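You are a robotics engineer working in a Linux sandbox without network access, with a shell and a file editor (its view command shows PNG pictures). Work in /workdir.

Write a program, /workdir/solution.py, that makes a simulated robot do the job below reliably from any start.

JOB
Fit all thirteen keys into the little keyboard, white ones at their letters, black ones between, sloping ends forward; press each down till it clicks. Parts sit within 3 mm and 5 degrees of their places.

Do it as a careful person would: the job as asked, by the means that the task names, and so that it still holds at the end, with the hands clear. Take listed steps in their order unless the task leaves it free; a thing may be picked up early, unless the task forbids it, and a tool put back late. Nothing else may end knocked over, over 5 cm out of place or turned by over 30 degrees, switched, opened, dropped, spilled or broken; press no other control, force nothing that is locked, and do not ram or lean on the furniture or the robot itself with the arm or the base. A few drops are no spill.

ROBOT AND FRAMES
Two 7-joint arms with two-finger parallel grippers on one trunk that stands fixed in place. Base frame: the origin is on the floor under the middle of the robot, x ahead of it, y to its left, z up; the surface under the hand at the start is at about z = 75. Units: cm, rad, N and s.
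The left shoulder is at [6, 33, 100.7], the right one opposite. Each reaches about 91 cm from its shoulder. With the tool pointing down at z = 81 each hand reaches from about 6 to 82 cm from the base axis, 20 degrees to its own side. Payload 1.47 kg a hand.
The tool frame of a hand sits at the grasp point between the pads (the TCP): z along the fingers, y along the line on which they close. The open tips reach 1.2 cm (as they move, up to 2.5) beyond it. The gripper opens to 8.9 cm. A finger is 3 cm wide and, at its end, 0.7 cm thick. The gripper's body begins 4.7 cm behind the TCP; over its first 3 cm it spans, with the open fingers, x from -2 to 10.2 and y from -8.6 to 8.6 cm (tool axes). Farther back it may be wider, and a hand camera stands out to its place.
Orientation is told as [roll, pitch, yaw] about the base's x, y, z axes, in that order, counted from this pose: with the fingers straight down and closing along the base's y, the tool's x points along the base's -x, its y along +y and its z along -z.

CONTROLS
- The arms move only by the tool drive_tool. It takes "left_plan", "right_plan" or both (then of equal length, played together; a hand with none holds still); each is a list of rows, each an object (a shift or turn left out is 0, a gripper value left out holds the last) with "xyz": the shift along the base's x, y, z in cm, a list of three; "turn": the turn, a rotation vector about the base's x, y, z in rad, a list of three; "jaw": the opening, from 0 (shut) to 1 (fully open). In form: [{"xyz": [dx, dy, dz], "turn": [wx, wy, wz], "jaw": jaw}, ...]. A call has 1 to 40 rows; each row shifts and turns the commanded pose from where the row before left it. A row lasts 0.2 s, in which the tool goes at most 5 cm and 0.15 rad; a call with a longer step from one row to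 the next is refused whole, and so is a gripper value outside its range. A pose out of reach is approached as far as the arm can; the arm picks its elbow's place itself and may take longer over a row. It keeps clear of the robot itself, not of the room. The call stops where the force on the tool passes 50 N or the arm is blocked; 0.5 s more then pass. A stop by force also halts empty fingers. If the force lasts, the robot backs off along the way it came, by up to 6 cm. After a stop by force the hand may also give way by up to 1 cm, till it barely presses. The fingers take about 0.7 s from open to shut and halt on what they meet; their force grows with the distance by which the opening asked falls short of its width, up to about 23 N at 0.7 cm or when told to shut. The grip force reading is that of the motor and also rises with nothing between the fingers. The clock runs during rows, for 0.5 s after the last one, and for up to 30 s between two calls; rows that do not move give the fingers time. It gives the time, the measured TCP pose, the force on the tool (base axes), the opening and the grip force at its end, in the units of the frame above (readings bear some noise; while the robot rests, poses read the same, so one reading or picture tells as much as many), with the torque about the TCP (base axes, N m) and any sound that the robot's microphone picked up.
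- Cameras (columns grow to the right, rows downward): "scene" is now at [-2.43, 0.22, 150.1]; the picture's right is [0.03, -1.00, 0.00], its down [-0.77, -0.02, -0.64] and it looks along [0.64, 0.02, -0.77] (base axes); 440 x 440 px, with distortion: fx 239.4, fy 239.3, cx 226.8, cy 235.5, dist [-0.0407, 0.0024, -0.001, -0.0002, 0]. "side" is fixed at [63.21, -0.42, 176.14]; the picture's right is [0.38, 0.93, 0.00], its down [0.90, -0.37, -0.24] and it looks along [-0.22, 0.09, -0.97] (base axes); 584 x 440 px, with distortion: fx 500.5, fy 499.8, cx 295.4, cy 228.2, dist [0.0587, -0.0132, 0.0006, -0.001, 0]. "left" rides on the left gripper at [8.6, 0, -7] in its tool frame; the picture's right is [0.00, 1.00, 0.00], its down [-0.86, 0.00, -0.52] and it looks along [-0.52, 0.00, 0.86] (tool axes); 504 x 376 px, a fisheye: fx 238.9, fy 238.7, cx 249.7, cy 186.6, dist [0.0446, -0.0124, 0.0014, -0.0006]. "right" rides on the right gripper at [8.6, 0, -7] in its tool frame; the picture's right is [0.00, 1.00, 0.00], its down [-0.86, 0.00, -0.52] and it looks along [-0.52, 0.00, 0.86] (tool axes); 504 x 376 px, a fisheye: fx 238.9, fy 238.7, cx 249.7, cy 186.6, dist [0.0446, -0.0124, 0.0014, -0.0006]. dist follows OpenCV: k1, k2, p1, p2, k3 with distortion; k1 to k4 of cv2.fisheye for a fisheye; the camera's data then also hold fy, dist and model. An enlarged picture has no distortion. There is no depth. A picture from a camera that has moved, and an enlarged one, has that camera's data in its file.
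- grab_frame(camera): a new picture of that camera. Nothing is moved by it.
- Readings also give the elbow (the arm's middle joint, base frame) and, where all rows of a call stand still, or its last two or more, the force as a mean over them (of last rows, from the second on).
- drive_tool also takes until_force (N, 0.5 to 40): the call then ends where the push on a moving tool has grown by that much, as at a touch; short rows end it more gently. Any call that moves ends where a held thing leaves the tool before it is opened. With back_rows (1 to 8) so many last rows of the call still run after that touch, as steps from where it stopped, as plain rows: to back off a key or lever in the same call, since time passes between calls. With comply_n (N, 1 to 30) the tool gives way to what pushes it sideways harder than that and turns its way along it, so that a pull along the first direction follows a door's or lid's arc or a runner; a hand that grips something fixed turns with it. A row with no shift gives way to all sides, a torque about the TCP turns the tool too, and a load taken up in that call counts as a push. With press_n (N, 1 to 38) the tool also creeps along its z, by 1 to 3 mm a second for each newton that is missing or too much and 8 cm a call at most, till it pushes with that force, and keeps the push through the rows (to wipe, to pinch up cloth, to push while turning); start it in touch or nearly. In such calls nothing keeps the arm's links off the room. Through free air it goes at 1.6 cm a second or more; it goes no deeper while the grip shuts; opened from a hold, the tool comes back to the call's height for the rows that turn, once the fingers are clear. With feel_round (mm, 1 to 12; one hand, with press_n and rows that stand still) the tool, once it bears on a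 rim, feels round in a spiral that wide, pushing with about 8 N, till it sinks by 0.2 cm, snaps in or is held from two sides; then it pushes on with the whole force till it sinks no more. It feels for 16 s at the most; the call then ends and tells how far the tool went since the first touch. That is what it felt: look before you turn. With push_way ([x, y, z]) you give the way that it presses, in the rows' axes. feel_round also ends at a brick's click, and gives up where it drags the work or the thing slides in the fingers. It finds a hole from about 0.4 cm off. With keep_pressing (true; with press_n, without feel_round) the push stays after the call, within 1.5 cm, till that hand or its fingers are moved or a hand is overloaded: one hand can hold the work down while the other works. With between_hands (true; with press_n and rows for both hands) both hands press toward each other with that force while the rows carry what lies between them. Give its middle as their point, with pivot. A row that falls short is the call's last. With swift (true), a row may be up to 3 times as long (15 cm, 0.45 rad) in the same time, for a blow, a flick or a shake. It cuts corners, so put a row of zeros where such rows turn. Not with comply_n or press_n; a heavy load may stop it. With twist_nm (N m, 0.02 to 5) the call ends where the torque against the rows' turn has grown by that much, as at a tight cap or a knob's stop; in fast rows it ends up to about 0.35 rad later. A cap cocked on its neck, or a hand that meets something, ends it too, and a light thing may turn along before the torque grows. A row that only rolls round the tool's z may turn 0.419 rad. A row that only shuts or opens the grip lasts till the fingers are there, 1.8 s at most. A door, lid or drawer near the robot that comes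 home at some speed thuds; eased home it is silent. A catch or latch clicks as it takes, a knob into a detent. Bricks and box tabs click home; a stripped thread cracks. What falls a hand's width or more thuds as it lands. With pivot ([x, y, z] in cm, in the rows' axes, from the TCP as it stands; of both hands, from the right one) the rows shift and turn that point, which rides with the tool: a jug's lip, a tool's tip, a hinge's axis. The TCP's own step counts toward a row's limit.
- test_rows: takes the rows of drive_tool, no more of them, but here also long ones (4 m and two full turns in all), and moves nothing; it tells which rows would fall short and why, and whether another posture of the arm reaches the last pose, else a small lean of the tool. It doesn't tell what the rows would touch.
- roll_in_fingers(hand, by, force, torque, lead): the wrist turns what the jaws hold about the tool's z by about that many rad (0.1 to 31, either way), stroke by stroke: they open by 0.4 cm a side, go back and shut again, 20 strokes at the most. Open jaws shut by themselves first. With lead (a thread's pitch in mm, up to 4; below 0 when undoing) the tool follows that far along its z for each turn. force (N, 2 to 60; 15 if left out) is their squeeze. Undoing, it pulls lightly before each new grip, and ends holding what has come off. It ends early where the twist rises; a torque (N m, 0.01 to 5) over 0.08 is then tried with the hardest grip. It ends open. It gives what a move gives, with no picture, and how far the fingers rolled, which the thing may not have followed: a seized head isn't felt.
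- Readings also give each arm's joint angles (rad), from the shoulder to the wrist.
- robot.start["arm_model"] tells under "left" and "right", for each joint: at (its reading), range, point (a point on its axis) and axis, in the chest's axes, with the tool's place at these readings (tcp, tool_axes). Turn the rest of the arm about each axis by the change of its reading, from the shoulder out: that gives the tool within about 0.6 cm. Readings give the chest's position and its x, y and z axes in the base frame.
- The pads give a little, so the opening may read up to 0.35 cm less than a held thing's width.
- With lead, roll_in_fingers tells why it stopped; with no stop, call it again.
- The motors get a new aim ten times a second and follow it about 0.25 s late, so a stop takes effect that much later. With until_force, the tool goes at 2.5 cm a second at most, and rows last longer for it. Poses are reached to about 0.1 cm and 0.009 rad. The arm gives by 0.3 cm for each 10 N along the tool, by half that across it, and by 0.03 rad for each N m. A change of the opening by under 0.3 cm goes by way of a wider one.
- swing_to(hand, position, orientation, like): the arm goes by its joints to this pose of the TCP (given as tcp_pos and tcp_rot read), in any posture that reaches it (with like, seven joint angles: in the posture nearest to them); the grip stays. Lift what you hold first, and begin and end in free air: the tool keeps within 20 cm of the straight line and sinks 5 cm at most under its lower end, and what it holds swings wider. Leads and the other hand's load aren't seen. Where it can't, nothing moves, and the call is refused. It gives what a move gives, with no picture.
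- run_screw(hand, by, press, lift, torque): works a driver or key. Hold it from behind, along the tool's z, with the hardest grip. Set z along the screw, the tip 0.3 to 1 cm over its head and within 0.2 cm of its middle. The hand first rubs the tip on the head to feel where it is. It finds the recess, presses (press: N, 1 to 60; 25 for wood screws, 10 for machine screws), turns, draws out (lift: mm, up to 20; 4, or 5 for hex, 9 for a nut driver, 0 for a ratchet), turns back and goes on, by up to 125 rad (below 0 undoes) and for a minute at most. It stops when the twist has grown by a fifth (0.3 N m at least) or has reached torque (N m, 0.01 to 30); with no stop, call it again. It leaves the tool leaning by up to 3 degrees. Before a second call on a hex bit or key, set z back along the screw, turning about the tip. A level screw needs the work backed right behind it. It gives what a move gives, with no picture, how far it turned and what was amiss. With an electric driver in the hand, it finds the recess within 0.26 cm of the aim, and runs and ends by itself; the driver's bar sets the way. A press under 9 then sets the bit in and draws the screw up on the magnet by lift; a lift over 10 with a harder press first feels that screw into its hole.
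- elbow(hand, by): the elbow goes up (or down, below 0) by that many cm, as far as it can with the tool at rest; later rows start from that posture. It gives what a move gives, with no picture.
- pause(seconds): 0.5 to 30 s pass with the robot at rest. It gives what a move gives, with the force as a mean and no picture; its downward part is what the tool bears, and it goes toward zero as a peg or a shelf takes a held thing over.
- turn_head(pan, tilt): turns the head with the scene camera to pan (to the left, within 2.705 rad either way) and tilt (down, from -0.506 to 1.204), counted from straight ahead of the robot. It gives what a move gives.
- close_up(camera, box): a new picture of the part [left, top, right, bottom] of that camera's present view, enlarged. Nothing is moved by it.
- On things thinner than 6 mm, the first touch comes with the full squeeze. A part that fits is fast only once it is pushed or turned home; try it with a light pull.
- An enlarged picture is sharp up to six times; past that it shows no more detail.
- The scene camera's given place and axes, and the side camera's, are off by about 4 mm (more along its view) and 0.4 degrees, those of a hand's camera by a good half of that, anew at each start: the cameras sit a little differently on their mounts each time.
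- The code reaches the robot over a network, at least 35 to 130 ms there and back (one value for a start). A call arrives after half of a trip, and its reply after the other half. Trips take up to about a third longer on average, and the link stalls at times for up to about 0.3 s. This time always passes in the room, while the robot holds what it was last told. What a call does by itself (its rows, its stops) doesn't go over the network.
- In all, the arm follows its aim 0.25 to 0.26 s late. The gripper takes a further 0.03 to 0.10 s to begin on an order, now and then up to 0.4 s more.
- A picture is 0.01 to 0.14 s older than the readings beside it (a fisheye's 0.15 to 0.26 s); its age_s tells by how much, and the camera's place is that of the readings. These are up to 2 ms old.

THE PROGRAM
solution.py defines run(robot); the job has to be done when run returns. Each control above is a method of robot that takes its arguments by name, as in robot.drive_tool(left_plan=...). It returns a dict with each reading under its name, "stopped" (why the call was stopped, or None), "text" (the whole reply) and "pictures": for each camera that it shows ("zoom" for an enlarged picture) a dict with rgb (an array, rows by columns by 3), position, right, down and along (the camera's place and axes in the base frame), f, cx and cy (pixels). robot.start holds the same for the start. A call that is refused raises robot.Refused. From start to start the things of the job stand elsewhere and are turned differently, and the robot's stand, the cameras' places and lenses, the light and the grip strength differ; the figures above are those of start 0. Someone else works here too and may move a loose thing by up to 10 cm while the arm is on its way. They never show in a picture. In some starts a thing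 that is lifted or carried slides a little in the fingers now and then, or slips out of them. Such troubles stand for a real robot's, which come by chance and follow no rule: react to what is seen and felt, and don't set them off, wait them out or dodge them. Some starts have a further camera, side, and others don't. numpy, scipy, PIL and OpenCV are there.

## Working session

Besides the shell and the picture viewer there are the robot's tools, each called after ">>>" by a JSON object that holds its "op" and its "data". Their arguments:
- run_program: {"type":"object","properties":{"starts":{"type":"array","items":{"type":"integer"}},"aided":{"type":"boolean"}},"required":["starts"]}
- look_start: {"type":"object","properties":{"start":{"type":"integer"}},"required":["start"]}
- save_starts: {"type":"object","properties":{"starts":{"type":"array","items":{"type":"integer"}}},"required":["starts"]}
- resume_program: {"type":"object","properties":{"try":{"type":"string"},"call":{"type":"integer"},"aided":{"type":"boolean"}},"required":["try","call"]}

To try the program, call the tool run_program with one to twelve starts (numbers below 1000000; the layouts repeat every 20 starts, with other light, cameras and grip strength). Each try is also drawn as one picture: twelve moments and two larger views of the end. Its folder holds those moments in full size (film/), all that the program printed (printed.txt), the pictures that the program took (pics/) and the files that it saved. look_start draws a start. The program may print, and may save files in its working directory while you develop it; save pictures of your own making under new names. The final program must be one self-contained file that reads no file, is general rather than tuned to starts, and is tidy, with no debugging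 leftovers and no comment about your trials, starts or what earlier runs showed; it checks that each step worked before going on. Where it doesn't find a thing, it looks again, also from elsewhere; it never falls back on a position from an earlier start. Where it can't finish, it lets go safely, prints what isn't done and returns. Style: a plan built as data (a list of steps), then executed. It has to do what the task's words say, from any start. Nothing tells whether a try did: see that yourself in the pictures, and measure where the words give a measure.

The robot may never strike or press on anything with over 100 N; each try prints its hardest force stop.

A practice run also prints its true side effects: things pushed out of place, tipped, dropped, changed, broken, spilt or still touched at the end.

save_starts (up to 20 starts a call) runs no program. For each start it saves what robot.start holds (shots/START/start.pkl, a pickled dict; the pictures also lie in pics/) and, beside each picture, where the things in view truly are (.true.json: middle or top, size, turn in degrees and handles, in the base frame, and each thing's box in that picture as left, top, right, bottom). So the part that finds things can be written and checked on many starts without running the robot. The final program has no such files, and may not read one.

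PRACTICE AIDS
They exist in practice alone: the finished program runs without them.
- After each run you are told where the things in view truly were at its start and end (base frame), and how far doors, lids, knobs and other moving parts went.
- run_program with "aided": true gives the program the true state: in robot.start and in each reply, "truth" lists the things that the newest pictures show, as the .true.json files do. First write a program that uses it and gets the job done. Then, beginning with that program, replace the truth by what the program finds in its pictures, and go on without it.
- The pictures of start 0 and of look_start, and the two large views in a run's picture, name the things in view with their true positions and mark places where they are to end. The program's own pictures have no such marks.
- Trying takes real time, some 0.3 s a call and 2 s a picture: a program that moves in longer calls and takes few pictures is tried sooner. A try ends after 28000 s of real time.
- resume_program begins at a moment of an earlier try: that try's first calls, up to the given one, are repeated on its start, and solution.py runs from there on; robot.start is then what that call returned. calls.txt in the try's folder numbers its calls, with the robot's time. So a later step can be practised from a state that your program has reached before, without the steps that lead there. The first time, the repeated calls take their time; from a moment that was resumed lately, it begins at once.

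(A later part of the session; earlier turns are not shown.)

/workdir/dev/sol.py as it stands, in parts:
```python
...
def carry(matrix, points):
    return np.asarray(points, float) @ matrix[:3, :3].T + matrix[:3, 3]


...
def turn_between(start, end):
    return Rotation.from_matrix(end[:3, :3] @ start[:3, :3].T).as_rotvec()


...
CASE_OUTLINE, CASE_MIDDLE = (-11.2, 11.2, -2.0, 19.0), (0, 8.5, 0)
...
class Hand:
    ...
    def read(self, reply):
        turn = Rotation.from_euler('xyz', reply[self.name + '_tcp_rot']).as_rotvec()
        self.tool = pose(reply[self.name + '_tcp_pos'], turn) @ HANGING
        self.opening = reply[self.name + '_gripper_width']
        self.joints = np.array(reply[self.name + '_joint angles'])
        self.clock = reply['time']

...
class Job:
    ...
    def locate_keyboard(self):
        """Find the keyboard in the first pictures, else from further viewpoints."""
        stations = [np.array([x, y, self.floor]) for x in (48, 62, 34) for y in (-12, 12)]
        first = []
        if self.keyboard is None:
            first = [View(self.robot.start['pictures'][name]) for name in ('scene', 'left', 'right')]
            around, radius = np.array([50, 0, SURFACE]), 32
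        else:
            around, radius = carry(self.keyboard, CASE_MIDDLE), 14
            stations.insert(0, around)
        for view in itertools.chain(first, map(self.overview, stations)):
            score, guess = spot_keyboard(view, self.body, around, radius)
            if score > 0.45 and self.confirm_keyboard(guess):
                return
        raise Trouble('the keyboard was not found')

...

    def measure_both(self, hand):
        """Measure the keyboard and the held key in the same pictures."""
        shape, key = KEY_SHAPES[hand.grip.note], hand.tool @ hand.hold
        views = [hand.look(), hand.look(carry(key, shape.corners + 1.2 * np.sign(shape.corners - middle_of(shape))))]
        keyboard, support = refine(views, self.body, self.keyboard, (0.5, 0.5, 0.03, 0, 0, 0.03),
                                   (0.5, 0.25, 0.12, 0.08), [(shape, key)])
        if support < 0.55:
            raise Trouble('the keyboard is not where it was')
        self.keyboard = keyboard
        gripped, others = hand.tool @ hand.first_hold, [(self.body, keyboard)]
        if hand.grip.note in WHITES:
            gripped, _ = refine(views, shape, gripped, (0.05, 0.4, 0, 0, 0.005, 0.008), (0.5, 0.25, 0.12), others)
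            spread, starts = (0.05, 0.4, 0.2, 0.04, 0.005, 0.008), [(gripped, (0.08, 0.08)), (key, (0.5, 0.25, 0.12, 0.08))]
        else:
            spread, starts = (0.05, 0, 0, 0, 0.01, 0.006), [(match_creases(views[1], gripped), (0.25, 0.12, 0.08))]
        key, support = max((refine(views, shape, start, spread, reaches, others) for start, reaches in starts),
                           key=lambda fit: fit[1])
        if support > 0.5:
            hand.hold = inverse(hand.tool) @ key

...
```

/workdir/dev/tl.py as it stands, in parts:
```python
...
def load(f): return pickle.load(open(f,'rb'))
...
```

View /workdir/view/a.png

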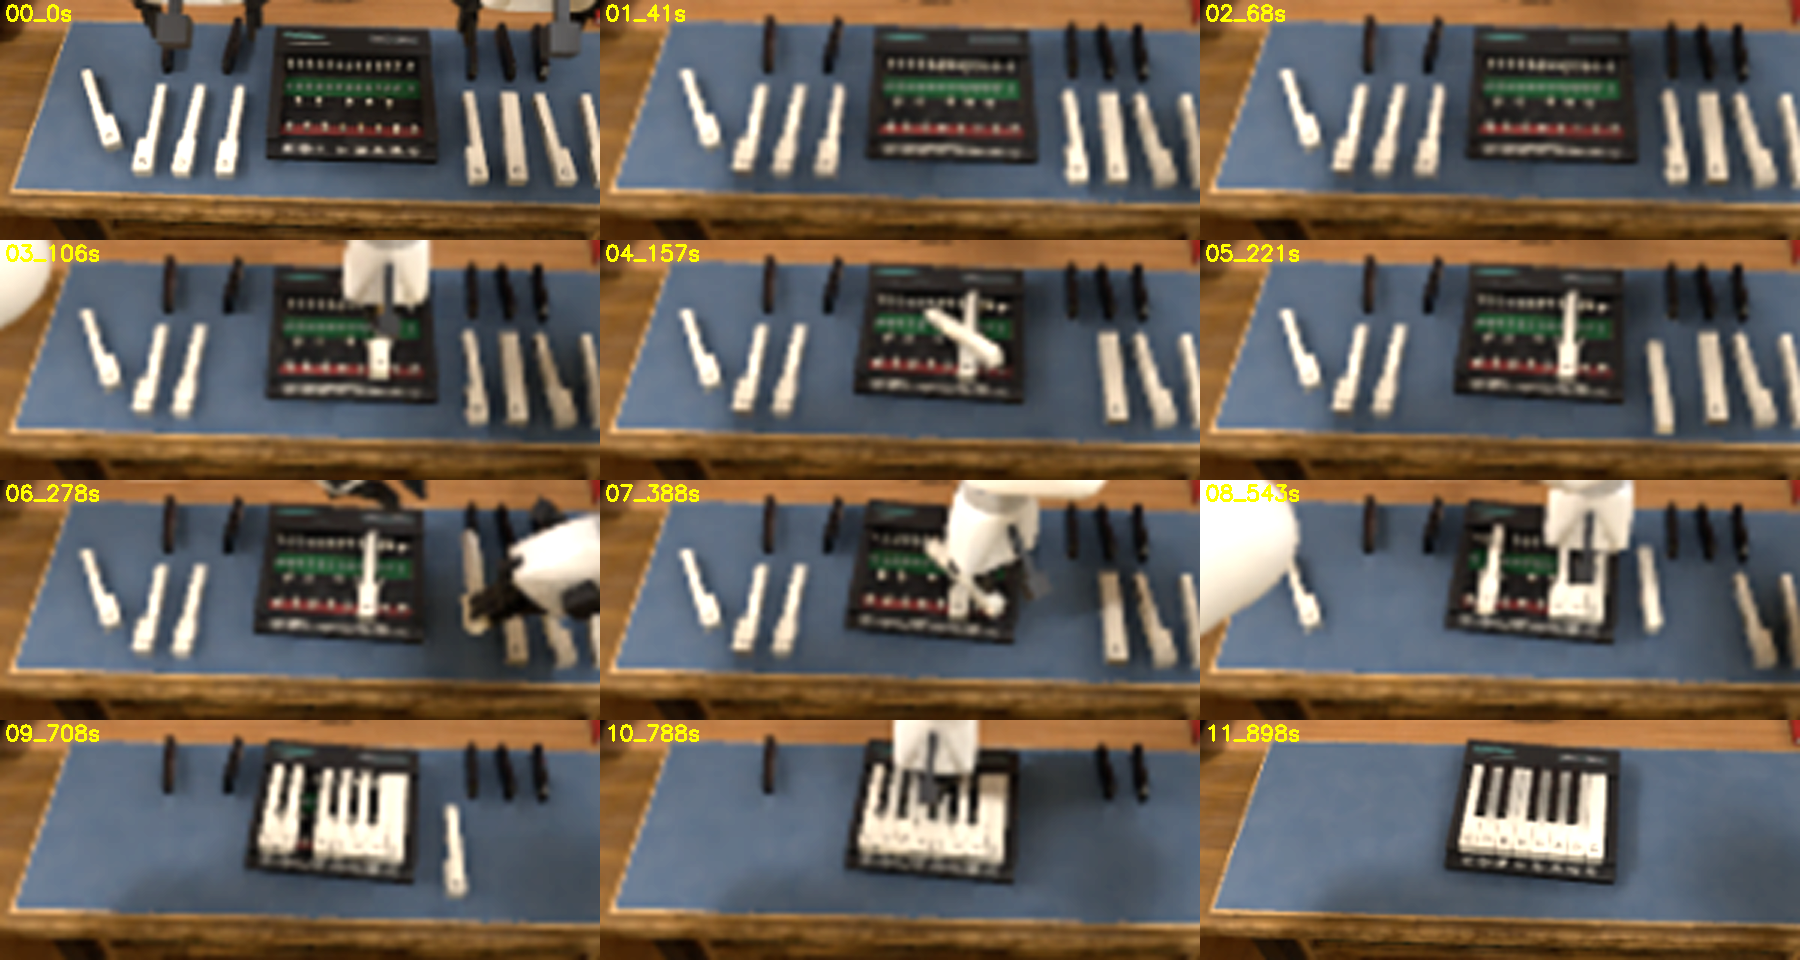

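```bash
cd /workdir && cat dev/devhook.py | head -70; cat > solution.py <<'EOF'
import numpy as np
def run(robot):
    s = robot.start
    print(s['text'][:900])
    robot.grab_frame(camera='right')
    robot.close_up(camera='scene', box=[190, 190, 310, 290])
    try:
        robot.close_up(camera='side', box=[150, 60, 450, 360])
    except Exception as e:
        print(e)
EOF
```

```text
# ---- development hooks (not part of the final program)
import pickle as _pk, time as _tm, sys as _sys, traceback as _tb
np.set_printoptions(precision=2, suppress=True, linewidth=200)
_T0 = _tm.time(); _CAP = 4200
_LOG = open('log.txt', 'w'); _S = {'job': None, 'n': 0, 't': 0, 'calls': 0}
def _log(*a): print(f"[{_S['calls']:3d} {_S['t']:5.1f}]", *a, file=_LOG, flush=True)
def _p6(T): return np.r_[T[:3, 3], 100 * Rotation.from_matrix(T[:3, :3]).as_rotvec()]
def _caller(k=2):
    names = []; f = _sys._getframe(k)
    while f and len(names) < 3:
        if not f.f_code.co_name.startswith(('_', '<')): names.append(f.f_code.co_name)
        f = f.f_back
    return '<'.join(names)
class _Rec:
    def __init__(s, r): s._r = r; s.start = r.start; s.Refused = r.Refused
    def __getattr__(s, name):
        def _call(**kw):
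            if _tm.time() - _T0 > _CAP: raise TimeoutError('cap')
            rep = getattr(s._r, name)(**kw); _S['calls'] += 1
            if 'time' in rep: _S['t'] = rep['time']
            if name in ('grab_frame', 'close_up'):
                j = _S['job']; _S['n'] += 1; h = j.hands.get(kw['camera'])
                st = dict(pic=list(rep['pictures'].values())[0], where=_caller(), keyboard=j.keyboard, seated=set(j.seated), loose=dict(j.loose), board=j.board, hand=kw['camera'])
                if h: st.update(tool=h.tool, opening=h.opening, mount=h.mount, note=h.grip and h.grip.note, hold=h.hold, first_hold=h.first_hold)
                st['truth'] = rep.get('truth')
                _pk.dump(st, open(f"v{_S['n']:03d}.pkl", 'wb')); _log('  pic', _S['n'], kw.get('box', ''), st['where'])
            elif name == 'test_rows': _log('  test', rep['text'][:200])
            else:
                for h in ('left', 'right'):
                    if h + '_plan' in kw or kw.get('hand') == h:
                        ex = [l[:90] for l in rep['text'].split('\n') if l and not l.startswith(('time', 'left_', 'right_', 'chest', 'head ', 'left joints allow', 'right joints allow'))]
                        _log(' ', h[0], _caller(3), len(kw.get(h + '_plan', [])), rep[h + '_tcp_pos'], rep[h + '_tcp_rot'], 'F', rep[h + '_wrist_force'], 'T', rep[h + '_wrist_torque'], 'w', rep[h + '_gripper_width'], 'q', np.round(rep[h + '_joint angles'], 1)[[0, 1, 2, 6]], *ex)
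            return rep
        return _call
_refine, _identify, _init, _run = refine, identify, Job.__init__, run
def refine(views, shape, guess, *a, **k):
    T, s = _refine(views, shape, guess, *a, **k); c = _caller()
    _log('  fit', c, 'body' if len(shape.planes) > 3 else 'key', round(s, 2), _p6(inverse(guess) @ T))
    return T, s
def identify(views, notes, bar, others):
    r = _identify(views, notes, bar, others)
    _log('  ident', _caller()[:10], _p6(bar)[[0, 1, 5]], [(n, round(float(s), 2), face_up(T)) for n, (s, T) in list(r.items())[:2]], [_p6(bar_of(n, T, 0))[[0, 1, 5]] for n, (s, T) in list(r.items())[:1]])
    return r
_match_creases = match_creases
def match_creases(view, placed):
    c = pose((0, 4.5, 1.7)); T = _match_creases(view, placed); _log('  creases', _caller(), _p6(inverse(placed @ c) @ T @ c)[1:4]); return T
def _truth(job):
    if 'truth' not in job.robot.start: return []
    t = job.robot._r.grab_frame(camera='scene')['truth']; t = t['things'] if isinstance(t, dict) else t; kb = job.keyboard
    def _in(x): p = carry(inverse(kb), x['centre']); return abs(p[0]) < 9 and (abs(p[1] - 7) < .4 and abs(p[2] - 3) < .2 or abs(p[1] - 9.5) < .4 and abs(p[2] - 3.55) < .2) and x['tilt'] < 2
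    return [x for x in t if 'centre' in x and 'piano' in x['name'] and not _in(x)]
def _odd(job):
    return [(x['name'][:5], carry(inverse(job.keyboard), x['centre']).round(1).tolist(), x['yaw'], x['tilt']) for x in _truth(job) if x['tilt'] > 1 or x['foot_top_z'][0] > job.floor + 0.3]
def _logged(name, show):
    f = getattr(Job, name)
    def _w(job, *a):
        _log('>' + name.upper(), *show(job, *a)); r = f(job, *a); _log('<' + name.upper(), r if isinstance(r, (bool, np.bool_)) else ''); return r
    setattr(Job, name, _w)
_logged('retrieve', lambda j, bar, l: (_p6(bar)[[0, 1, 5]], [(x['name'][:5], carry(inverse(bar), x['centre']).round(1).tolist(), round(float(wrapped(2 * (np.radians(x['yaw']) - _p6(bar)[5] / 100)) / 2), 2), x['tilt']) for x in _truth(j) if np.linalg.norm(x['centre'][:2] - bar[:2, 3]) < 6]))
_salvage = Job.salvage
def _salvage2(j, missing, thorough): _log('>SALVAGE', thorough, missing); return _salvage(j, missing, thorough)
Job.salvage = _salvage2
_logged('shove', lambda j, h, bar, l, top, th: (_p6(bar)[[0, 1, 5]], round(top - j.floor, 1)))
_logged('turn_over', lambda j, h, n, f: (n, f))
for _n in ('touch', 'grab'): _logged(_n, lambda *a: ())
_fetch = Job.fetch
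def _fetch2(s, note): _log('FETCH', note); return _fetch(s, note)
Job.fetch = _fetch2
```

>>> {"op": "resume_program", "data": {"try": "017_start143", "call": 70}}

```text
start 143: the program ran to its end; ended at 131 s after 3 calls; force stops 0; side effects: octave white is still touched; picture: runs/018_start143/film.png
truly, at the start (base frame, cm): little keyboard middle [54.8, -2.0, 77.8], turned -90.0 degrees; long piano key middle [48.6, -29.0, 76.7], turned -86.0 degrees; long piano key middle [48.6, 19.5, 76.7], turned -93.0 degrees; long piano key middle [48.6, -18.0, 76.7], turned -88.0 degrees; long piano key middle [51.8, 32.5, 76.7], turned -64.0 degrees; long piano key middle [48.6, -34.5, 76.7], turned -92.0 degrees; long piano key middle [48.6, 14.0, 76.7], turned -92.0 degrees; long piano key middle [48.6, 25.0, 76.7], turned -89.0 degrees; long piano key middle [48.6, -23.5, 76.7], turned -93.0 degrees; short piano key middle [63.5, 25.0, 77.2], turned -85.0 degrees; short piano key middle [63.5, -19.5, 77.2], turned -94.0 degrees; short piano key middle [63.5, 15.5, 77.2], turned -96.0 degrees; short piano key middle [63.5, -24.5, 77.2], turned -87.0 degrees; short piano key middle [63.5, -29.5, 77.2], turned -92.0 degrees; work board middle [54.3, -2.0, 75.4], turned -90.0 degrees
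truly, at the end (base frame, cm): little keyboard middle [54.8, -2.0, 77.8], turned -90.0 degrees; long piano key middle [48.6, -29.0, 76.7], turned -86.0 degrees; long piano key middle [48.6, 19.5, 76.7], turned -93.0 degrees; long piano key middle [48.7, -18.1, 81.5], turned -87.0 degrees; long piano key middle [51.8, 32.5, 76.7], turned -64.0 degrees; long piano key middle [48.6, -34.5, 76.7], turned -92.0 degrees; long piano key middle [53.3, -5.5, 78.8], turned -90.0 degrees; long piano key middle [48.6, 25.0, 76.7], turned -89.0 degrees; long piano key middle [48.6, -23.5, 76.7], turned -93.0 degrees; short piano key middle [63.5, 25.0, 77.2], turned -85.0 degrees; short piano key middle [63.5, -19.5, 77.2], turned -94.0 degrees; short piano key middle [63.5, 15.5, 77.2], turned -96.0 degrees; short piano key middle [63.5, -24.5, 77.2], turned -87.0 degrees; short piano key middle [63.5, -29.5, 77.2], turned -92.0 degrees; work board middle [54.3, -2.0, 75.4], turned -90.0 degrees; tumbler middle [81.0, -30.0, 79.6], turned -90.0 degrees
truly, parts that move: highest b key turns from 0 (shut) to 3 (open) degrees: -0 at the start, -0 to -0 on the way, -0 at the end; top c key turns from 0 (shut) to 3 (open) degrees: -0 at the start, -0 to -0 on the way, -0 at the end
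time: 130.7
left_tcp_pos: [32.84, 44.92, 97.92]
left_tcp_rot: [-0.004, -0.004, 1.016]
left_wrist_force: [-0.1, 0.2, 0.1]
left_wrist_torque: [-0.01, 0.01, -0.02]
left_gripper_width: 0.0
left_gripper_force: 20.1
left_joint angles: [-0.419, -0.634, 0.0, 2.566, 0.0, 1.204, -2.545]
left_elbow: [-6.12, 27.78, 127.52]
right_tcp_pos: [49.93, -18.49, 84.72]
right_tcp_rot: [-0.004, 0.0, 0.042]
right_wrist_force: [0.9, -0.4, -0.2]
right_wrist_torque: [0.0, -0.06, 0.01]
right_gripper_width: 1.37
right_gripper_force: 28.2
right_joint angles: [-0.346, 0.188, 0.677, 2.232, -0.175, 0.77, -2.733]
right_elbow: [16.08, -33.15, 128.68]
right joints allow a turn about the tool's z of: [5.934, -0.349]
chest position: [-0.0, 0.01, 100.71]
chest axes: [[1.0, 0.0, 0.0], [0.0, 1.0, 0.0], [0.0, 0.0, 1.0]]
head pan, tilt: [0.031, 0.929]
```

>>> {"op": "resume_program", "data": {"try": "017_start143", "call": 71}}

```text
start 143: the program ran to its end; ended at 133 s after 3 calls; force stops 0; side effects: none; picture: runs/019_start143/film.png
truly, at the start (base frame, cm): little keyboard middle [54.8, -2.0, 77.8], turned -90.0 degrees; long piano key middle [48.6, -29.0, 76.7], turned -86.0 degrees; long piano key middle [48.6, 19.5, 76.7], turned -93.0 degrees; long piano key middle [48.6, -18.0, 76.7], turned -88.0 degrees; long piano key middle [51.8, 32.5, 76.7], turned -64.0 degrees; long piano key middle [48.6, -34.5, 76.7], turned -92.0 degrees; long piano key middle [48.6, 14.0, 76.7], turned -92.0 degrees; long piano key middle [48.6, 25.0, 76.7], turned -89.0 degrees; long piano key middle [48.6, -23.5, 76.7], turned -93.0 degrees; short piano key middle [63.5, 25.0, 77.2], turned -85.0 degrees; short piano key middle [63.5, -19.5, 77.2], turned -94.0 degrees; short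 piano key middle [63.5, 15.5, 77.2], turned -96.0 degrees; short piano key middle [63.5, -24.5, 77.2], turned -87.0 degrees; short piano key middle [63.5, -29.5, 77.2], turned -92.0 degrees; work board middle [54.3, -2.0, 75.4], turned -90.0 degrees
truly, at the end (base frame, cm): little keyboard middle [55.1, -0.7, 77.8], turned -93.0 degrees; long piano key middle [48.6, -29.0, 76.7], turned -86.0 degrees; long piano key middle [48.6, 19.5, 76.7], turned -93.0 degrees; long piano key middle [52.3, -3.3, 80.1], turned 39.0 degrees; long piano key middle [51.8, 32.5, 76.7], turned -64.0 degrees; long piano key middle [48.6, -34.5, 76.7], turned -92.0 degrees; long piano key middle [53.5, -4.2, 78.8], turned -93.0 degrees; long piano key middle [48.6, 25.0, 76.7], turned -89.0 degrees; long piano key middle [48.6, -23.5, 76.7], turned -93.0 degrees; short piano key middle [63.5, 25.0, 77.2], turned -85.0 degrees; short piano key middle [63.5, -19.5, 77.2], turned -94.0 degrees; short piano key middle [63.5, 15.5, 77.2], turned -96.0 degrees; short piano key middle [63.5, -24.5, 77.2], turned -87.0 degrees; short piano key middle [63.5, -29.5, 77.2], turned -92.0 degrees; work board middle [54.3, -2.0, 75.4], turned -90.0 degrees; headphone lead middle [81.5, 6.6, 76.0]
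time: 132.9
left_tcp_pos: [32.83, 44.92, 97.92]
left_tcp_rot: [-0.004, -0.004, 1.016]
left_wrist_force: [-0.2, 0.1, 0.2]
left_wrist_torque: [0.0, 0.0, -0.02]
left_gripper_width: 0.0
left_gripper_force: 20.1
left_joint angles: [-0.419, -0.634, 0.0, 2.566, 0.0, 1.204, -2.545]
left_elbow: [-6.12, 27.78, 127.52]
right_tcp_pos: [53.75, -1.12, 84.55]
right_tcp_rot: [-0.009, 0.012, 0.017]
right_wrist_force: [0.6, -0.4, 0.0]
right_wrist_torque: [0.0, -0.08, 0.01]
right_gripper_width: 0.01
right_gripper_force: 23.0
right_joint angles: [0.063, 0.579, 0.628, 1.726, -0.398, 0.983, -2.314]
right_elbow: [25.38, -28.75, 122.88]
right joints allow a turn about the tool's z of: [6.109, -1.047]
chest position: [-0.01, 0.0, 100.71]
chest axes: [[1.0, 0.0001, 0.0001], [-0.0001, 1.0, 0.0001], [-0.0001, -0.0001, 1.0]]
head pan, tilt: [0.031, 0.929]
stopped in row 9 (right hand): the held thing left the tool;
```

```bash
cd /workdir && ls runs/018_start143/pics runs/019_start143/pics | tail -30; python3 -c "
import cv2,glob,numpy as np
ims=[]
for r in ('018','019'):
    fs=sorted(glob.glob(f'runs/{r}_start143/pics/*.png'))[-3:]
    row=[]
    for f in fs:
        im=cv2.imread(f); im=cv2.resize(im,(int(im.shape[1]*480/im.shape[0]),480)); im=np.clip(im*1.5,0,255).astype(np.uint8)
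        row.append(im)
    ims.append(np.hstack(row))
w=min(i.shape[1] for i in ims)
cv2.imwrite('view/a.png',np.vstack([i[:,:w] for i in ims]))
"
```

```text
runs/018_start143/pics:
091_right.json
091_right.png
092_zoom.json
092_zoom.png
093_zoom.json
093_zoom.png

runs/019_start143/pics:
093_right.json
093_right.png
094_zoom.json
094_zoom.png
095_zoom.json
095_zoom.png
```

View /workdir/view/a.png

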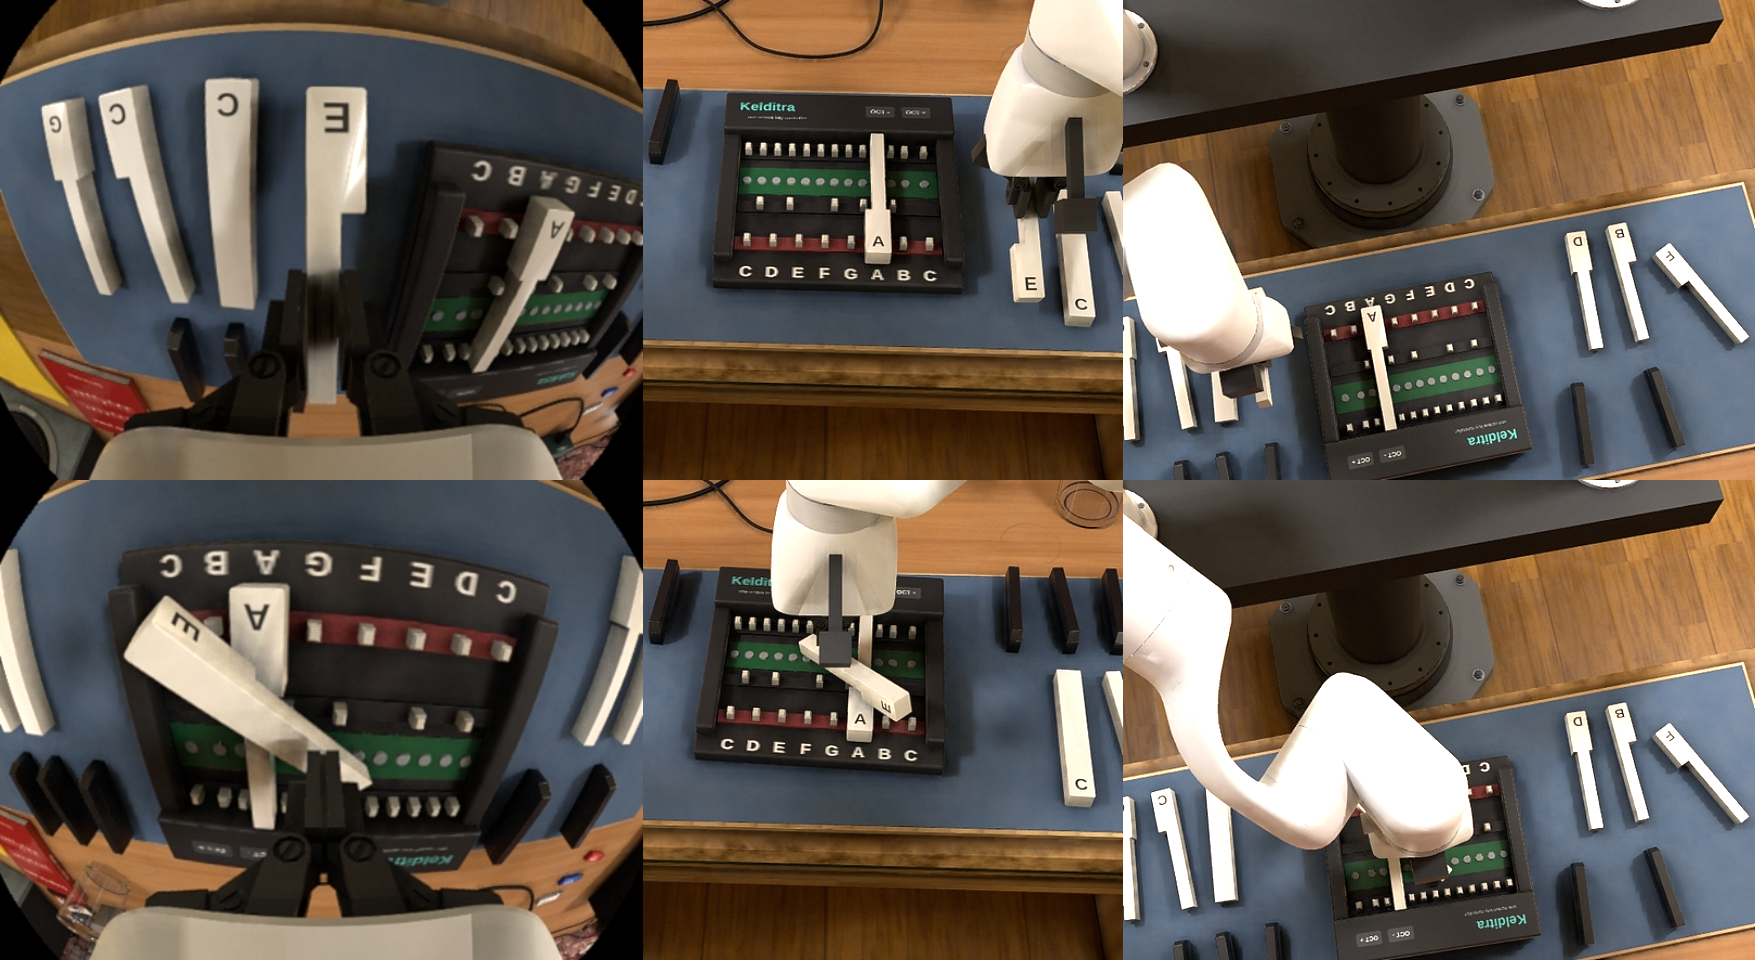

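```bash
cd /workdir && cat > solution.py <<'EOF'
import numpy as np, pickle
def show(robot, tag):
    r = robot.grab_frame(camera='right')
    t = r['truth']; t = t['things'] if isinstance(t, dict) else t
    pickle.dump(r, open(f'{tag}.pkl', 'wb'))
    for x in t:
        if 'piano' in x['name'] and 'centre' in x and (x['tilt'] > 0.5 or x['centre'][2] > 79.6):
            print(tag, x['centre'], x['yaw'], x['tilt'], x['foot_top_z'])
def run(robot):
    s = robot.start
    print(s['right_tcp_pos'], s['right_gripper_width'], s['right_gripper_force'])
    show(robot, 'a')
    for k in range(4):
        r = robot.drive_tool(right_plan=[{'xyz': [0, 0, 0.7]}, {'xyz': [0, 0, 0.7]}])
        print(r['right_tcp_pos'], r['right_gripper_width'], r['right_gripper_force'])
        show(robot, f'b{k}')
    robot.pause(seconds=3)
    show(robot, 'c')
EOF
```

```text
(no output)
```

>>> {"op": "resume_program", "data": {"try": "017_start143", "call": 69, "aided": true}}

```text
start 143: the program ran to its end; ended at 137 s after 11 calls; force stops 0; side effects: octave white is still touched; picture: runs/020_start143/film.png
truly, at the start (base frame, cm): little keyboard middle [54.8, -2.0, 77.8], turned -90.0 degrees; long piano key middle [48.6, -29.0, 76.7], turned -86.0 degrees; long piano key middle [48.6, 19.5, 76.7], turned -93.0 degrees; long piano key middle [48.6, -18.0, 76.7], turned -88.0 degrees; long piano key middle [51.8, 32.5, 76.7], turned -64.0 degrees; long piano key middle [48.6, -34.5, 76.7], turned -92.0 degrees; long piano key middle [48.6, 14.0, 76.7], turned -92.0 degrees; long piano key middle [48.6, 25.0, 76.7], turned -89.0 degrees; long piano key middle [48.6, -23.5, 76.7], turned -93.0 degrees; short piano key middle [63.5, 25.0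, 77.2], turned -85.0 degrees; short piano key middle [63.5, -19.5, 77.2], turned -94.0 degrees; short piano key middle [63.5, 15.5, 77.2], turned -96.0 degrees; short piano key middle [63.5, -24.5, 77.2], turned -87.0 degrees; short piano key middle [63.5, -29.5, 77.2], turned -92.0 degrees; work board middle [54.3, -2.0, 75.4], turned -90.0 degrees
truly, at the end (base frame, cm): little keyboard middle [54.8, -2.0, 77.8], turned -90.0 degrees; long piano key middle [48.6, -29.0, 76.7], turned -86.0 degrees; long piano key middle [48.6, 19.5, 76.7], turned -93.0 degrees; long piano key middle [48.6, -18.1, 81.5], turned -88.0 degrees; long piano key middle [51.8, 32.5, 76.7], turned -64.0 degrees; long piano key middle [48.6, -34.5, 76.7], turned -92.0 degrees; long piano key middle [53.3, -5.5, 78.8], turned -90.0 degrees; long piano key middle [48.6, 25.0, 76.7], turned -89.0 degrees; long piano key middle [48.6, -23.5, 76.7], turned -93.0 degrees; short piano key middle [63.5, 25.0, 77.2], turned -85.0 degrees; short piano key middle [63.5, -19.5, 77.2], turned -94.0 degrees; short piano key middle [63.5, 15.5, 77.2], turned -96.0 degrees; short piano key middle [63.5, -24.5, 77.2], turned -87.0 degrees; short piano key middle [63.5, -29.5, 77.2], turned -92.0 degrees; work board middle [54.3, -2.0, 75.4], turned -90.0 degrees; tumbler middle [81.0, -30.0, 79.6], turned -90.0 degrees
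truly, parts that move: highest b key turns from 0 (shut) to 3 (open) degrees: -0 at the start, -0 to -0 on the way, -0 at the end; top c key turns from 0 (shut) to 3 (open) degrees: -0 at the start, -0 to -0 on the way, -0 at the end
[49.93, -18.44, 78.92] 1.34 27.7
[49.92, -18.45, 80.3] 1.34 28.1
[49.92, -18.48, 81.74] 1.34 28.1
[49.95, -18.52, 83.2] 1.3 28.0
b2 [48.7, -18.2, 80.1] -88.0 11 [77.9, 82.3]
[49.87, -18.45, 84.61] 1.3 27.9
b3 [48.6, -18.1, 81.5] -88.0 11 [79.3, 83.7]
c [48.6, -18.1, 81.5] -88.0 11 [79.3, 83.7]
```

>>> {"op": "resume_program", "data": {"try": "017_start143", "call": 160, "aided": true}}

```text
start 143: the program ran to its end; ended at 327 s after 11 calls; force stops 0; side effects: octave white is still touched; picture: runs/021_start143/film.png
truly, at the start (base frame, cm): little keyboard middle [54.8, -2.0, 77.8], turned -90.0 degrees; long piano key middle [48.6, -29.0, 76.7], turned -86.0 degrees; long piano key middle [48.6, 19.5, 76.7], turned -93.0 degrees; long piano key middle [48.6, -18.0, 76.7], turned -88.0 degrees; long piano key middle [51.8, 32.5, 76.7], turned -64.0 degrees; long piano key middle [48.6, -34.5, 76.7], turned -92.0 degrees; long piano key middle [48.6, 14.0, 76.7], turned -92.0 degrees; long piano key middle [48.6, 25.0, 76.7], turned -89.0 degrees; long piano key middle [48.6, -23.5, 76.7], turned -93.0 degrees; short piano key middle [63.5, 25.0, 77.2], turned -85.0 degrees; short piano key middle [63.5, -19.5, 77.2], turned -94.0 degrees; short piano key middle [63.5, 15.5, 77.2], turned -96.0 degrees; short piano key middle [63.5, -24.5, 77.2], turned -87.0 degrees; short piano key middle [63.5, -29.5, 77.2], turned -92.0 degrees; work board middle [54.3, -2.0, 75.4], turned -90.0 degrees
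truly, at the end (base frame, cm): little keyboard middle [55.1, -0.7, 77.8], turned -93.0 degrees; long piano key middle [48.6, -29.0, 76.7], turned -86.0 degrees; long piano key middle [48.6, 19.5, 76.7], turned -93.0 degrees; long piano key middle [47.5, -16.5, 82.3], turned -90.0 degrees; long piano key middle [51.8, 32.5, 76.7], turned -64.0 degrees; long piano key middle [48.6, -34.5, 76.7], turned -92.0 degrees; long piano key middle [53.5, -4.2, 78.8], turned -93.0 degrees; long piano key middle [48.6, 25.0, 76.7], turned -89.0 degrees; long piano key middle [48.6, -23.5, 76.7], turned -93.0 degrees; short piano key middle [63.5, 25.0, 77.2], turned -85.0 degrees; short piano key middle [63.5, -19.5, 77.2], turned -94.0 degrees; short piano key middle [63.5, 15.5, 77.2], turned -96.0 degrees; short piano key middle [63.5, -24.5, 77.2], turned -87.0 degrees; short piano key middle [63.5, -29.5, 77.2], turned -92.0 degrees; work board middle [54.3, -2.0, 75.4], turned -90.0 degrees; headphone lead middle [81.5, 6.6, 76.0]
truly, parts that move: highest b key turns from 0 (shut) to 3 (open) degrees: -0 at the start, -0 to -0 on the way, -0 at the end; top c key turns from 0 (shut) to 3 (open) degrees: -0 at the start, -0 to -0 on the way, -0 at the end
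[48.93, -16.89, 78.96] 1.3 27.7
[48.93, -16.9, 80.38] 1.3 28.3
[48.95, -16.93, 81.73] 1.3 27.8
[48.89, -16.92, 83.19] 1.3 28.2
b2 [47.5, -16.5, 80.9] -90.0 0 [80.0, 81.9]
[48.88, -16.95, 84.55] 1.3 27.8
b3 [47.5, -16.5, 82.3] -90.0 0 [81.4, 83.2]
c [47.5, -16.5, 82.3] -90.0 0 [81.4, 83.2]
```

```bash
cd /workdir && cp dev/sol_017.py solution.py && cd dev && cat > slides.py <<'EOF'
import glob,pickle,sys,numpy as np
from sol import *
np.set_printoptions(precision=2,suppress=True,linewidth=200)
for run in sorted(glob.glob('../runs/01[1-6]_start*')):
    fs=sorted(glob.glob(run+'/v*.pkl')) or sorted(glob.glob(run+'/*/v*.pkl'))
    if not fs: continue
    log=open(glob.glob(run+'/**/log.txt',recursive=True)[0]).read().splitlines()
    out=[]
    for l in log:
        if 'left the tool' in l: out.append('SLIP '+l[:60])
        if ' fit ' in l and 'measure_both' in l:
            v=np.array(l[l.rindex('[')+1:l.rindex(']')].split(),float); sup=float(l[:l.rindex('[')].split()[-1])
            if ' key ' in l and (abs(v[2])>0.35 or abs(v[3])>4 or sup<0.5): out.append('   key '+l[:12]+str(sup)+str(v))
            if ' body ' in l and np.abs(v[:2]).max()>0.45: out.append('   KB '+l[:12]+str(sup)+str(v))
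        if 'creases' in l:
            v=np.array(l[l.rindex('[')+1:l.rindex(']')].split(),float)
            if abs(v[1])>0.3 or abs(v[2])>4: out.append('   black '+l[:12]+str(v))
    if out: print(run[8:]); print('\n'.join(out[:9]))
EOF
python3 slides.py | head -120
```

```text
011_start59
SLIP [ 97 150.3]   l move<rise<travel 7 [60.49, 24.63, 85.41] [0.
SLIP [195 289.9]   r move<travel<bring_over_pegs 26 [52.34, -14.6
   key [339 468.6] 0.93[ 0.13  0.04 -0.63  5.61  0.06  0.18]
SLIP [393 565.5]   r move<travel<bring_over_pegs 25 [52.7, -14.16
   key [487 683.4] 0.89[ 0.09  0.03 -0.51  3.87  0.08  0.11]
SLIP [505 712.1]   r move<travel<view_of 10 [49.84, -28.31, 84.64
SLIP [617 854.6]   l move<travel<bring_over_pegs 28 [52.19, 22.98
012_start61
SLIP [ 72 127.2]   l move<travel<bring_over_pegs 10 [47.18, 7.37,
SLIP [398 757.0]   l move<rise<travel 7 [44.94, 29.33, 84.52] [0.
   key [734 1288.3]0.86[ 0.15  0.07 -0.12  4.04  0.22 -0.26]
012_start62
   key [2021 3537.90.88[ 0.01  0.14 -0.51  6.18  0.06 -0.2 ]
012_start65
SLIP [306 632.2]   l move<travel<bring_over_pegs 37 [61.17, -6.99
   key [421 836.9] 0.83[ 0.03  0.1  -0.4   3.48  0.01  0.09]
SLIP [458 902.4]   l move<travel<fit_next 14 [51.49, 22.82, 85.21
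SLIP [491 960.3]   l move<travel<view_of 26 [54.22, 32.58, 85.09]
   key [548 1067.7]0.83[ 0.05  0.14 -0.61  5.9   0.03  0.28]
012_start71
SLIP [264 471.0]   l move<travel<fit_next 39 [32.93, 22.33, 85.22
SLIP [463 796.6]   l move<travel<turn_over 32 [45.24, 20.25, 85.2
SLIP [984 2029.2]   l move<turn_over<fetch 24 [44.43, 19.27, 96.4
012_start76
   KB [216 388.3] 0.98[ 0.46 -0.25  0.05  0.    0.    4.51]
   key [845 1431.5]0.79[-0.22  0.04 -0.47  4.1   0.03 -2.06]
013_start81
SLIP [ 70 130.2]   r move<travel<bring_over_pegs 10 [48.65, 2.61,
   key [322 573.1] 1.0[-0.05  0.03 -0.37  3.2   0.03 -0.61]
013_start84
SLIP [127 224.3]   r move<travel<set_down 8 [50.44, -22.63, 88.8]
   key [358 654.3] 0.93[-0.03  0.04 -0.83  7.64  0.03 -0.31]
SLIP [596 1005.3]   r move<travel<view_of 22 [53.65, -42.18, 98.5
SLIP [634 1061.0]   l move<travel<fit_next 9 [59.12, 4.22, 85.33]
SLIP [747 1268.0]   l move<turn_over<fetch 24 [33.68, 41.92, 97.8
013_start85
   key [ 57 127.8] 0.86[-0.11  0.4  -2.09 23.23 -0.02 -1.03]
SLIP [333 617.5]   r move<travel<bring_over_pegs 16 [66.56, -6.46
013_start88
SLIP [252 463.6]   l move<rise<travel 7 [44.21, 23.96, 85.18] [0.
SLIP [451 799.5]   r move<travel<bring_over_pegs 10 [50.1, 1.68, 
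SLIP [640 1045.6]   r move<rise<travel 7 [60.05, -26.63, 85.21] [
SLIP [843 1414.0]   l move<travel<bring_over_pegs 26 [45.66, 16.3
013_start96
   key [ 97 165.7] 0.85[ 0.08 -0.01 -0.65  5.92  0.1  -0.1 ]
   key [188 305.3] 0.84[-0.13  0.12 -0.42  3.18 -0.07 -0.  ]
015_start100
   KB [165 270.6] 0.98[-0.15 -0.52 -0.04  0.    0.   -3.77]
015_start104
SLIP [143 246.0]   l move<park<travel 11 [49.86, 19.77, 85.33] [0
SLIP [217 385.8]   r move<travel<bring_over_pegs 14 [53.69, -13.5
015_start107
SLIP [154 250.8]   l move<travel<view_of 27 [44.73, 29.4, 85.28] 
015_start110
   key [127 201.4] 0.86[-0.01  0.01 -0.37  3.27 -0.09  1.06]
   key [221 330.6] 0.78[ 0.01  0.02 -0.02  4.04  0.01  0.1 ]
SLIP [395 557.0]   r move<travel<bring_over_pegs 12 [40.23, -8.53
016_start112
   key [186 310.9] 0.78[-0.08  0.01 -0.36  3.51 -0.05 -0.19]
016_start115
   key [ 72 133.3] 0.92[-0.06  0.05 -0.69  6.3  -0.02 -0.53]
   key [ 72 133.3] 0.98[-0.01  0.07 -0.76  6.86 -0.01  0.01]
SLIP [127 223.0]   l move<park<travel 11 [54.26, 20.27, 85.59] [0
   key [219 379.7] 0.79[-0.01  0.04 -0.44  4.33  0.01 -0.01]
   key [219 379.7] 0.79[-0.04  0.08 -0.44  4.35 -0.   -0.23]
SLIP [288 494.2]   r move<rise<travel 7 [68.49, -34.52, 85.2] [0.
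016_start123
SLIP [129 220.7]   l move<rise<travel 7 [49.92, 24.61, 85.21] [0.
016_start125
   key [ 74 164.4] 0.94[ 0.02  0.05 -0.71  5.27 -0.14  0.29]
   key [ 74 164.4] 0.99[ 0.03  0.13 -0.8   6.03 -0.08  0.17]
   key [175 353.6] 0.88[ 0.08  0.15 -0.55  4.69  0.11  0.65]
   key [175 353.6] 0.98[ 0.02  0.24 -0.59  5.04  0.04 -0.27]
   key [194 387.1] 0.84[ 0.04  0.03 -0.4   3.51  0.03  0.01]
```

```bash
cd /workdir/dev && cat > kbm.py <<'EOF'
import glob,pickle,sys,numpy as np
from sol import *
np.set_printoptions(precision=2,suppress=True,linewidth=200)
for run in sorted(glob.glob('../runs/01[1-6]_start*')):
    lg=glob.glob(run+'/**/log.txt',recursive=True)
    if not lg: continue
    out=[];last=None
    for l in open(lg[0]).read().splitlines():
        if 'left the tool' in l: last=l[:52]
        if ' fit ' in l and 'confirm_keyboard' in l and last:
            pass
    fs=sorted(glob.glob(run+'/v*.pkl'),key=lambda f:int(f[f.rindex('v')+1:-4]))
    prev=None
    for f in fs[9:]:
        s=pickle.load(open(f,'rb'))
        if 'measure_both' not in s['where']: continue
        k=s['keyboard']
        if prev is not None:
            d=np.linalg.norm(carry(k,CASE_MIDDLE)-carry(prev,CASE_MIDDLE)); a=np.degrees(turn_between(prev,k)[2])
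            if d>0.3 or abs(a)>1: out.append((f[-8:-4],round(d,1),round(a,1)))
        prev=k
    if out: print(run[8:],out)
EOF
python3 kbm.py; cd .. ; cat > solution.py <<'EOF'
import numpy as np, pickle
def show(robot, tag):
    r = robot.grab_frame(camera='right')
    t = r['truth']; t = t['things'] if isinstance(t, dict) else t
    pickle.dump(r, open(f'{tag}.pkl', 'wb'))
    for x in t:
        if 'piano' in x['name'] and 'centre' in x and (x['tilt'] > 0.5 or x['centre'][2] > 79.6):
            print(tag, x['centre'], x['yaw'], x['tilt'], x['foot_top_z'])
def run(robot):
    s = robot.start
    print(s['right_tcp_pos'], s['right_gripper_width'], s['right_gripper_force'])
    show(robot, 'a')
    for k in range(4):
        r = robot.drive_tool(right_plan=[{'xyz': [0, 1.5, 0]}, {'xyz': [0, 1.5, 0]}])
        print(r['right_tcp_pos'], r['right_gripper_width'], r['right_gripper_force'], r['stopped'])
        show(robot, f'b{k}')
EOF
```

```text
012_start61 [('v075', np.float64(0.6), np.float64(1.5))]
012_start62 [('v239', np.float64(0.3), np.float64(-1.6)), ('1198', np.float64(0.3), np.float64(1.7))]
012_start71 [('v097', np.float64(0.2), np.float64(1.2)), ('v100', np.float64(0.3), np.float64(-1.2)), ('v103', np.float64(0.3), np.float64(1.2)), ('v106', np.float64(0.1), np.float64(-1.2)), ('v123', np.float64(0.1), np.float64(1.1)), ('v126', np.float64(0.3), np.float64(-1.2)), ('v129', np.float64(0.2), np.float64(1.3)), ('v298', np.float64(0.8), np.float64(-1.4))]
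012_start76 [('v037', np.float64(0.2), np.float64(-2.6)), ('v245', np.float64(0.1), np.float64(2.6)), ('v410', np.float64(0.1), np.float64(-2.6))]
013_start82 [('v127', np.float64(0.2), np.float64(1.0))]
013_start84 [('v293', np.float64(0.3), np.float64(0.6)), ('v323', np.float64(0.3), np.float64(-0.6))]
013_start87 [('v344', np.float64(0.3), np.float64(-2.3)), ('v347', np.float64(0.1), np.float64(2.2)), ('v350', np.float64(0.2), np.float64(-2.6)), ('v353', np.float64(0.1), np.float64(2.6)), ('v356', np.float64(0.3), np.float64(-2.2)), ('v363', np.float64(0.1), np.float64(2.2)), ('v411', np.float64(0.2), np.float64(-2.3)), ('v414', np.float64(0.0), np.float64(2.4))]
015_start100 [('v032', np.float64(0.4), np.float64(-2.3)), ('v035', np.float64(0.4), np.float64(2.3)), ('v038', np.float64(0.2), np.float64(-2.2)), ('v060', np.float64(0.2), np.float64(2.2)), ('v063', np.float64(0.6), np.float64(-2.2)), ('v082', np.float64(0.5), np.float64(2.2)), ('v085', np.float64(0.2), np.float64(-2.3)), ('v091', np.float64(0.2), np.float64(2.2)), ('v096', np.float64(0.3), np.float64(-2.2)), ('v122', np.float64(0.3), np.float64(2.2)), ('v127', np.float64(0.3), np.float64(-2.2)), ('v158', np.float64(0.2), np.float64(2.3)), ('v160', np.float64(0.2), np.float64(-2.3)), ('v186', np.float64(0.2), np.float64(2.2)), ('v191', np.float64(0.3), np.float64(-2.4))]
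015_start101 [('v076', np.float64(0.5), np.float64(-2.0)), ('v079', np.float64(0.2), np.float64(1.9)), ('v082', np.float64(0.1), np.float64(-1.9)), ('v085', np.float64(0.4), np.float64(2.0)), ('v088', np.float64(0.5), np.float64(-2.0)), ('v091', np.float64(0.2), np.float64(1.9)), ('v097', np.float64(0.2), np.float64(-1.9)), ('v103', np.float64(0.2), np.float64(2.0))]
015_start105 [('v034', np.float64(0.2), np.float64(2.3)), ('v037', np.float64(0.4), np.float64(-2.4)), ('v040', np.float64(0.2), np.float64(2.4)), ('v043', np.float64(0.3), np.float64(-2.4)), ('v045', np.float64(0.3), np.float64(2.4)), ('v051', np.float64(0.5), np.float64(-2.3)), ('v054', np.float64(0.2), np.float64(2.4)), ('v057', np.float64(0.2), np.float64(-2.3)), ('v060', np.float64(0.2), np.float64(2.4)), ('v066', np.float64(0.2), np.float64(-2.5))]
015_start107 [('v042', np.float64(0.3), np.float64(-0.0)), ('v082', np.float64(0.3), np.float64(0.1))]
015_start110 [('v043', np.float64(0.3), np.float64(-0.2))]
```

>>> {"op": "resume_program", "data": {"try": "017_start143", "call": 161, "aided": true}}

```text
start 143: the program ran to its end; ended at 325 s after 9 calls; force stops 0; side effects: octave white is still touched; picture: runs/022_start143/film.png
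truly, at the start (base frame, cm): little keyboard middle [54.8, -2.0, 77.8], turned -90.0 degrees; long piano key middle [48.6, -29.0, 76.7], turned -86.0 degrees; long piano key middle [48.6, 19.5, 76.7], turned -93.0 degrees; long piano key middle [48.6, -18.0, 76.7], turned -88.0 degrees; long piano key middle [51.8, 32.5, 76.7], turned -64.0 degrees; long piano key middle [48.6, -34.5, 76.7], turned -92.0 degrees; long piano key middle [48.6, 14.0, 76.7], turned -92.0 degrees; long piano key middle [48.6, 25.0, 76.7], turned -89.0 degrees; long piano key middle [48.6, -23.5, 76.7], turned -93.0 degrees; short piano key middle [63.5, 25.0, 77.2], turned -85.0 degrees; short piano key middle [63.5, -19.5, 77.2], turned -94.0 degrees; short piano key middle [63.5, 15.5, 77.2], turned -96.0 degrees; short piano key middle [63.5, -24.5, 77.2], turned -87.0 degrees; short piano key middle [63.5, -29.5, 77.2], turned -92.0 degrees; work board middle [54.3, -2.0, 75.4], turned -90.0 degrees
truly, at the end (base frame, cm): little keyboard middle [55.1, -0.7, 77.8], turned -93.0 degrees; long piano key middle [48.6, -29.0, 76.7], turned -86.0 degrees; long piano key middle [48.6, 19.5, 76.7], turned -93.0 degrees; long piano key middle [47.5, -4.5, 82.4], turned -90.0 degrees; long piano key middle [51.8, 32.5, 76.7], turned -64.0 degrees; long piano key middle [48.6, -34.5, 76.7], turned -92.0 degrees; long piano key middle [53.5, -4.2, 78.8], turned -93.0 degrees; long piano key middle [48.6, 25.0, 76.7], turned -89.0 degrees; long piano key middle [48.6, -23.5, 76.7], turned -93.0 degrees; short piano key middle [63.5, 25.0, 77.2], turned -85.0 degrees; short piano key middle [63.5, -19.5, 77.2], turned -94.0 degrees; short piano key middle [63.5, 15.5, 77.2], turned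 -96.0 degrees; short piano key middle [63.5, -24.5, 77.2], turned -87.0 degrees; short piano key middle [63.5, -29.5, 77.2], turned -92.0 degrees; work board middle [54.3, -2.0, 75.4], turned -90.0 degrees; headphone lead middle [81.5, 6.6, 76.0]
[48.94, -16.94, 84.67] 1.33 28.2
a [47.6, -16.4, 82.4] -90.0 0 [81.5, 83.4]
[48.93, -13.9, 84.59] 1.33 28.3 None
b0 [47.6, -13.5, 82.4] -90.0 0 [81.5, 83.3]
[48.92, -10.93, 84.66] 1.33 27.9 None
b1 [47.5, -10.5, 82.4] -90.0 0 [81.5, 83.4]
[48.91, -7.92, 84.67] 1.33 27.9 None
b2 [47.5, -7.5, 82.4] -90.0 0 [81.5, 83.3]
[48.9, -4.93, 84.61] 1.33 27.9 None
b3 [47.5, -4.5, 82.4] -90.0 0 [81.4, 83.3]
```

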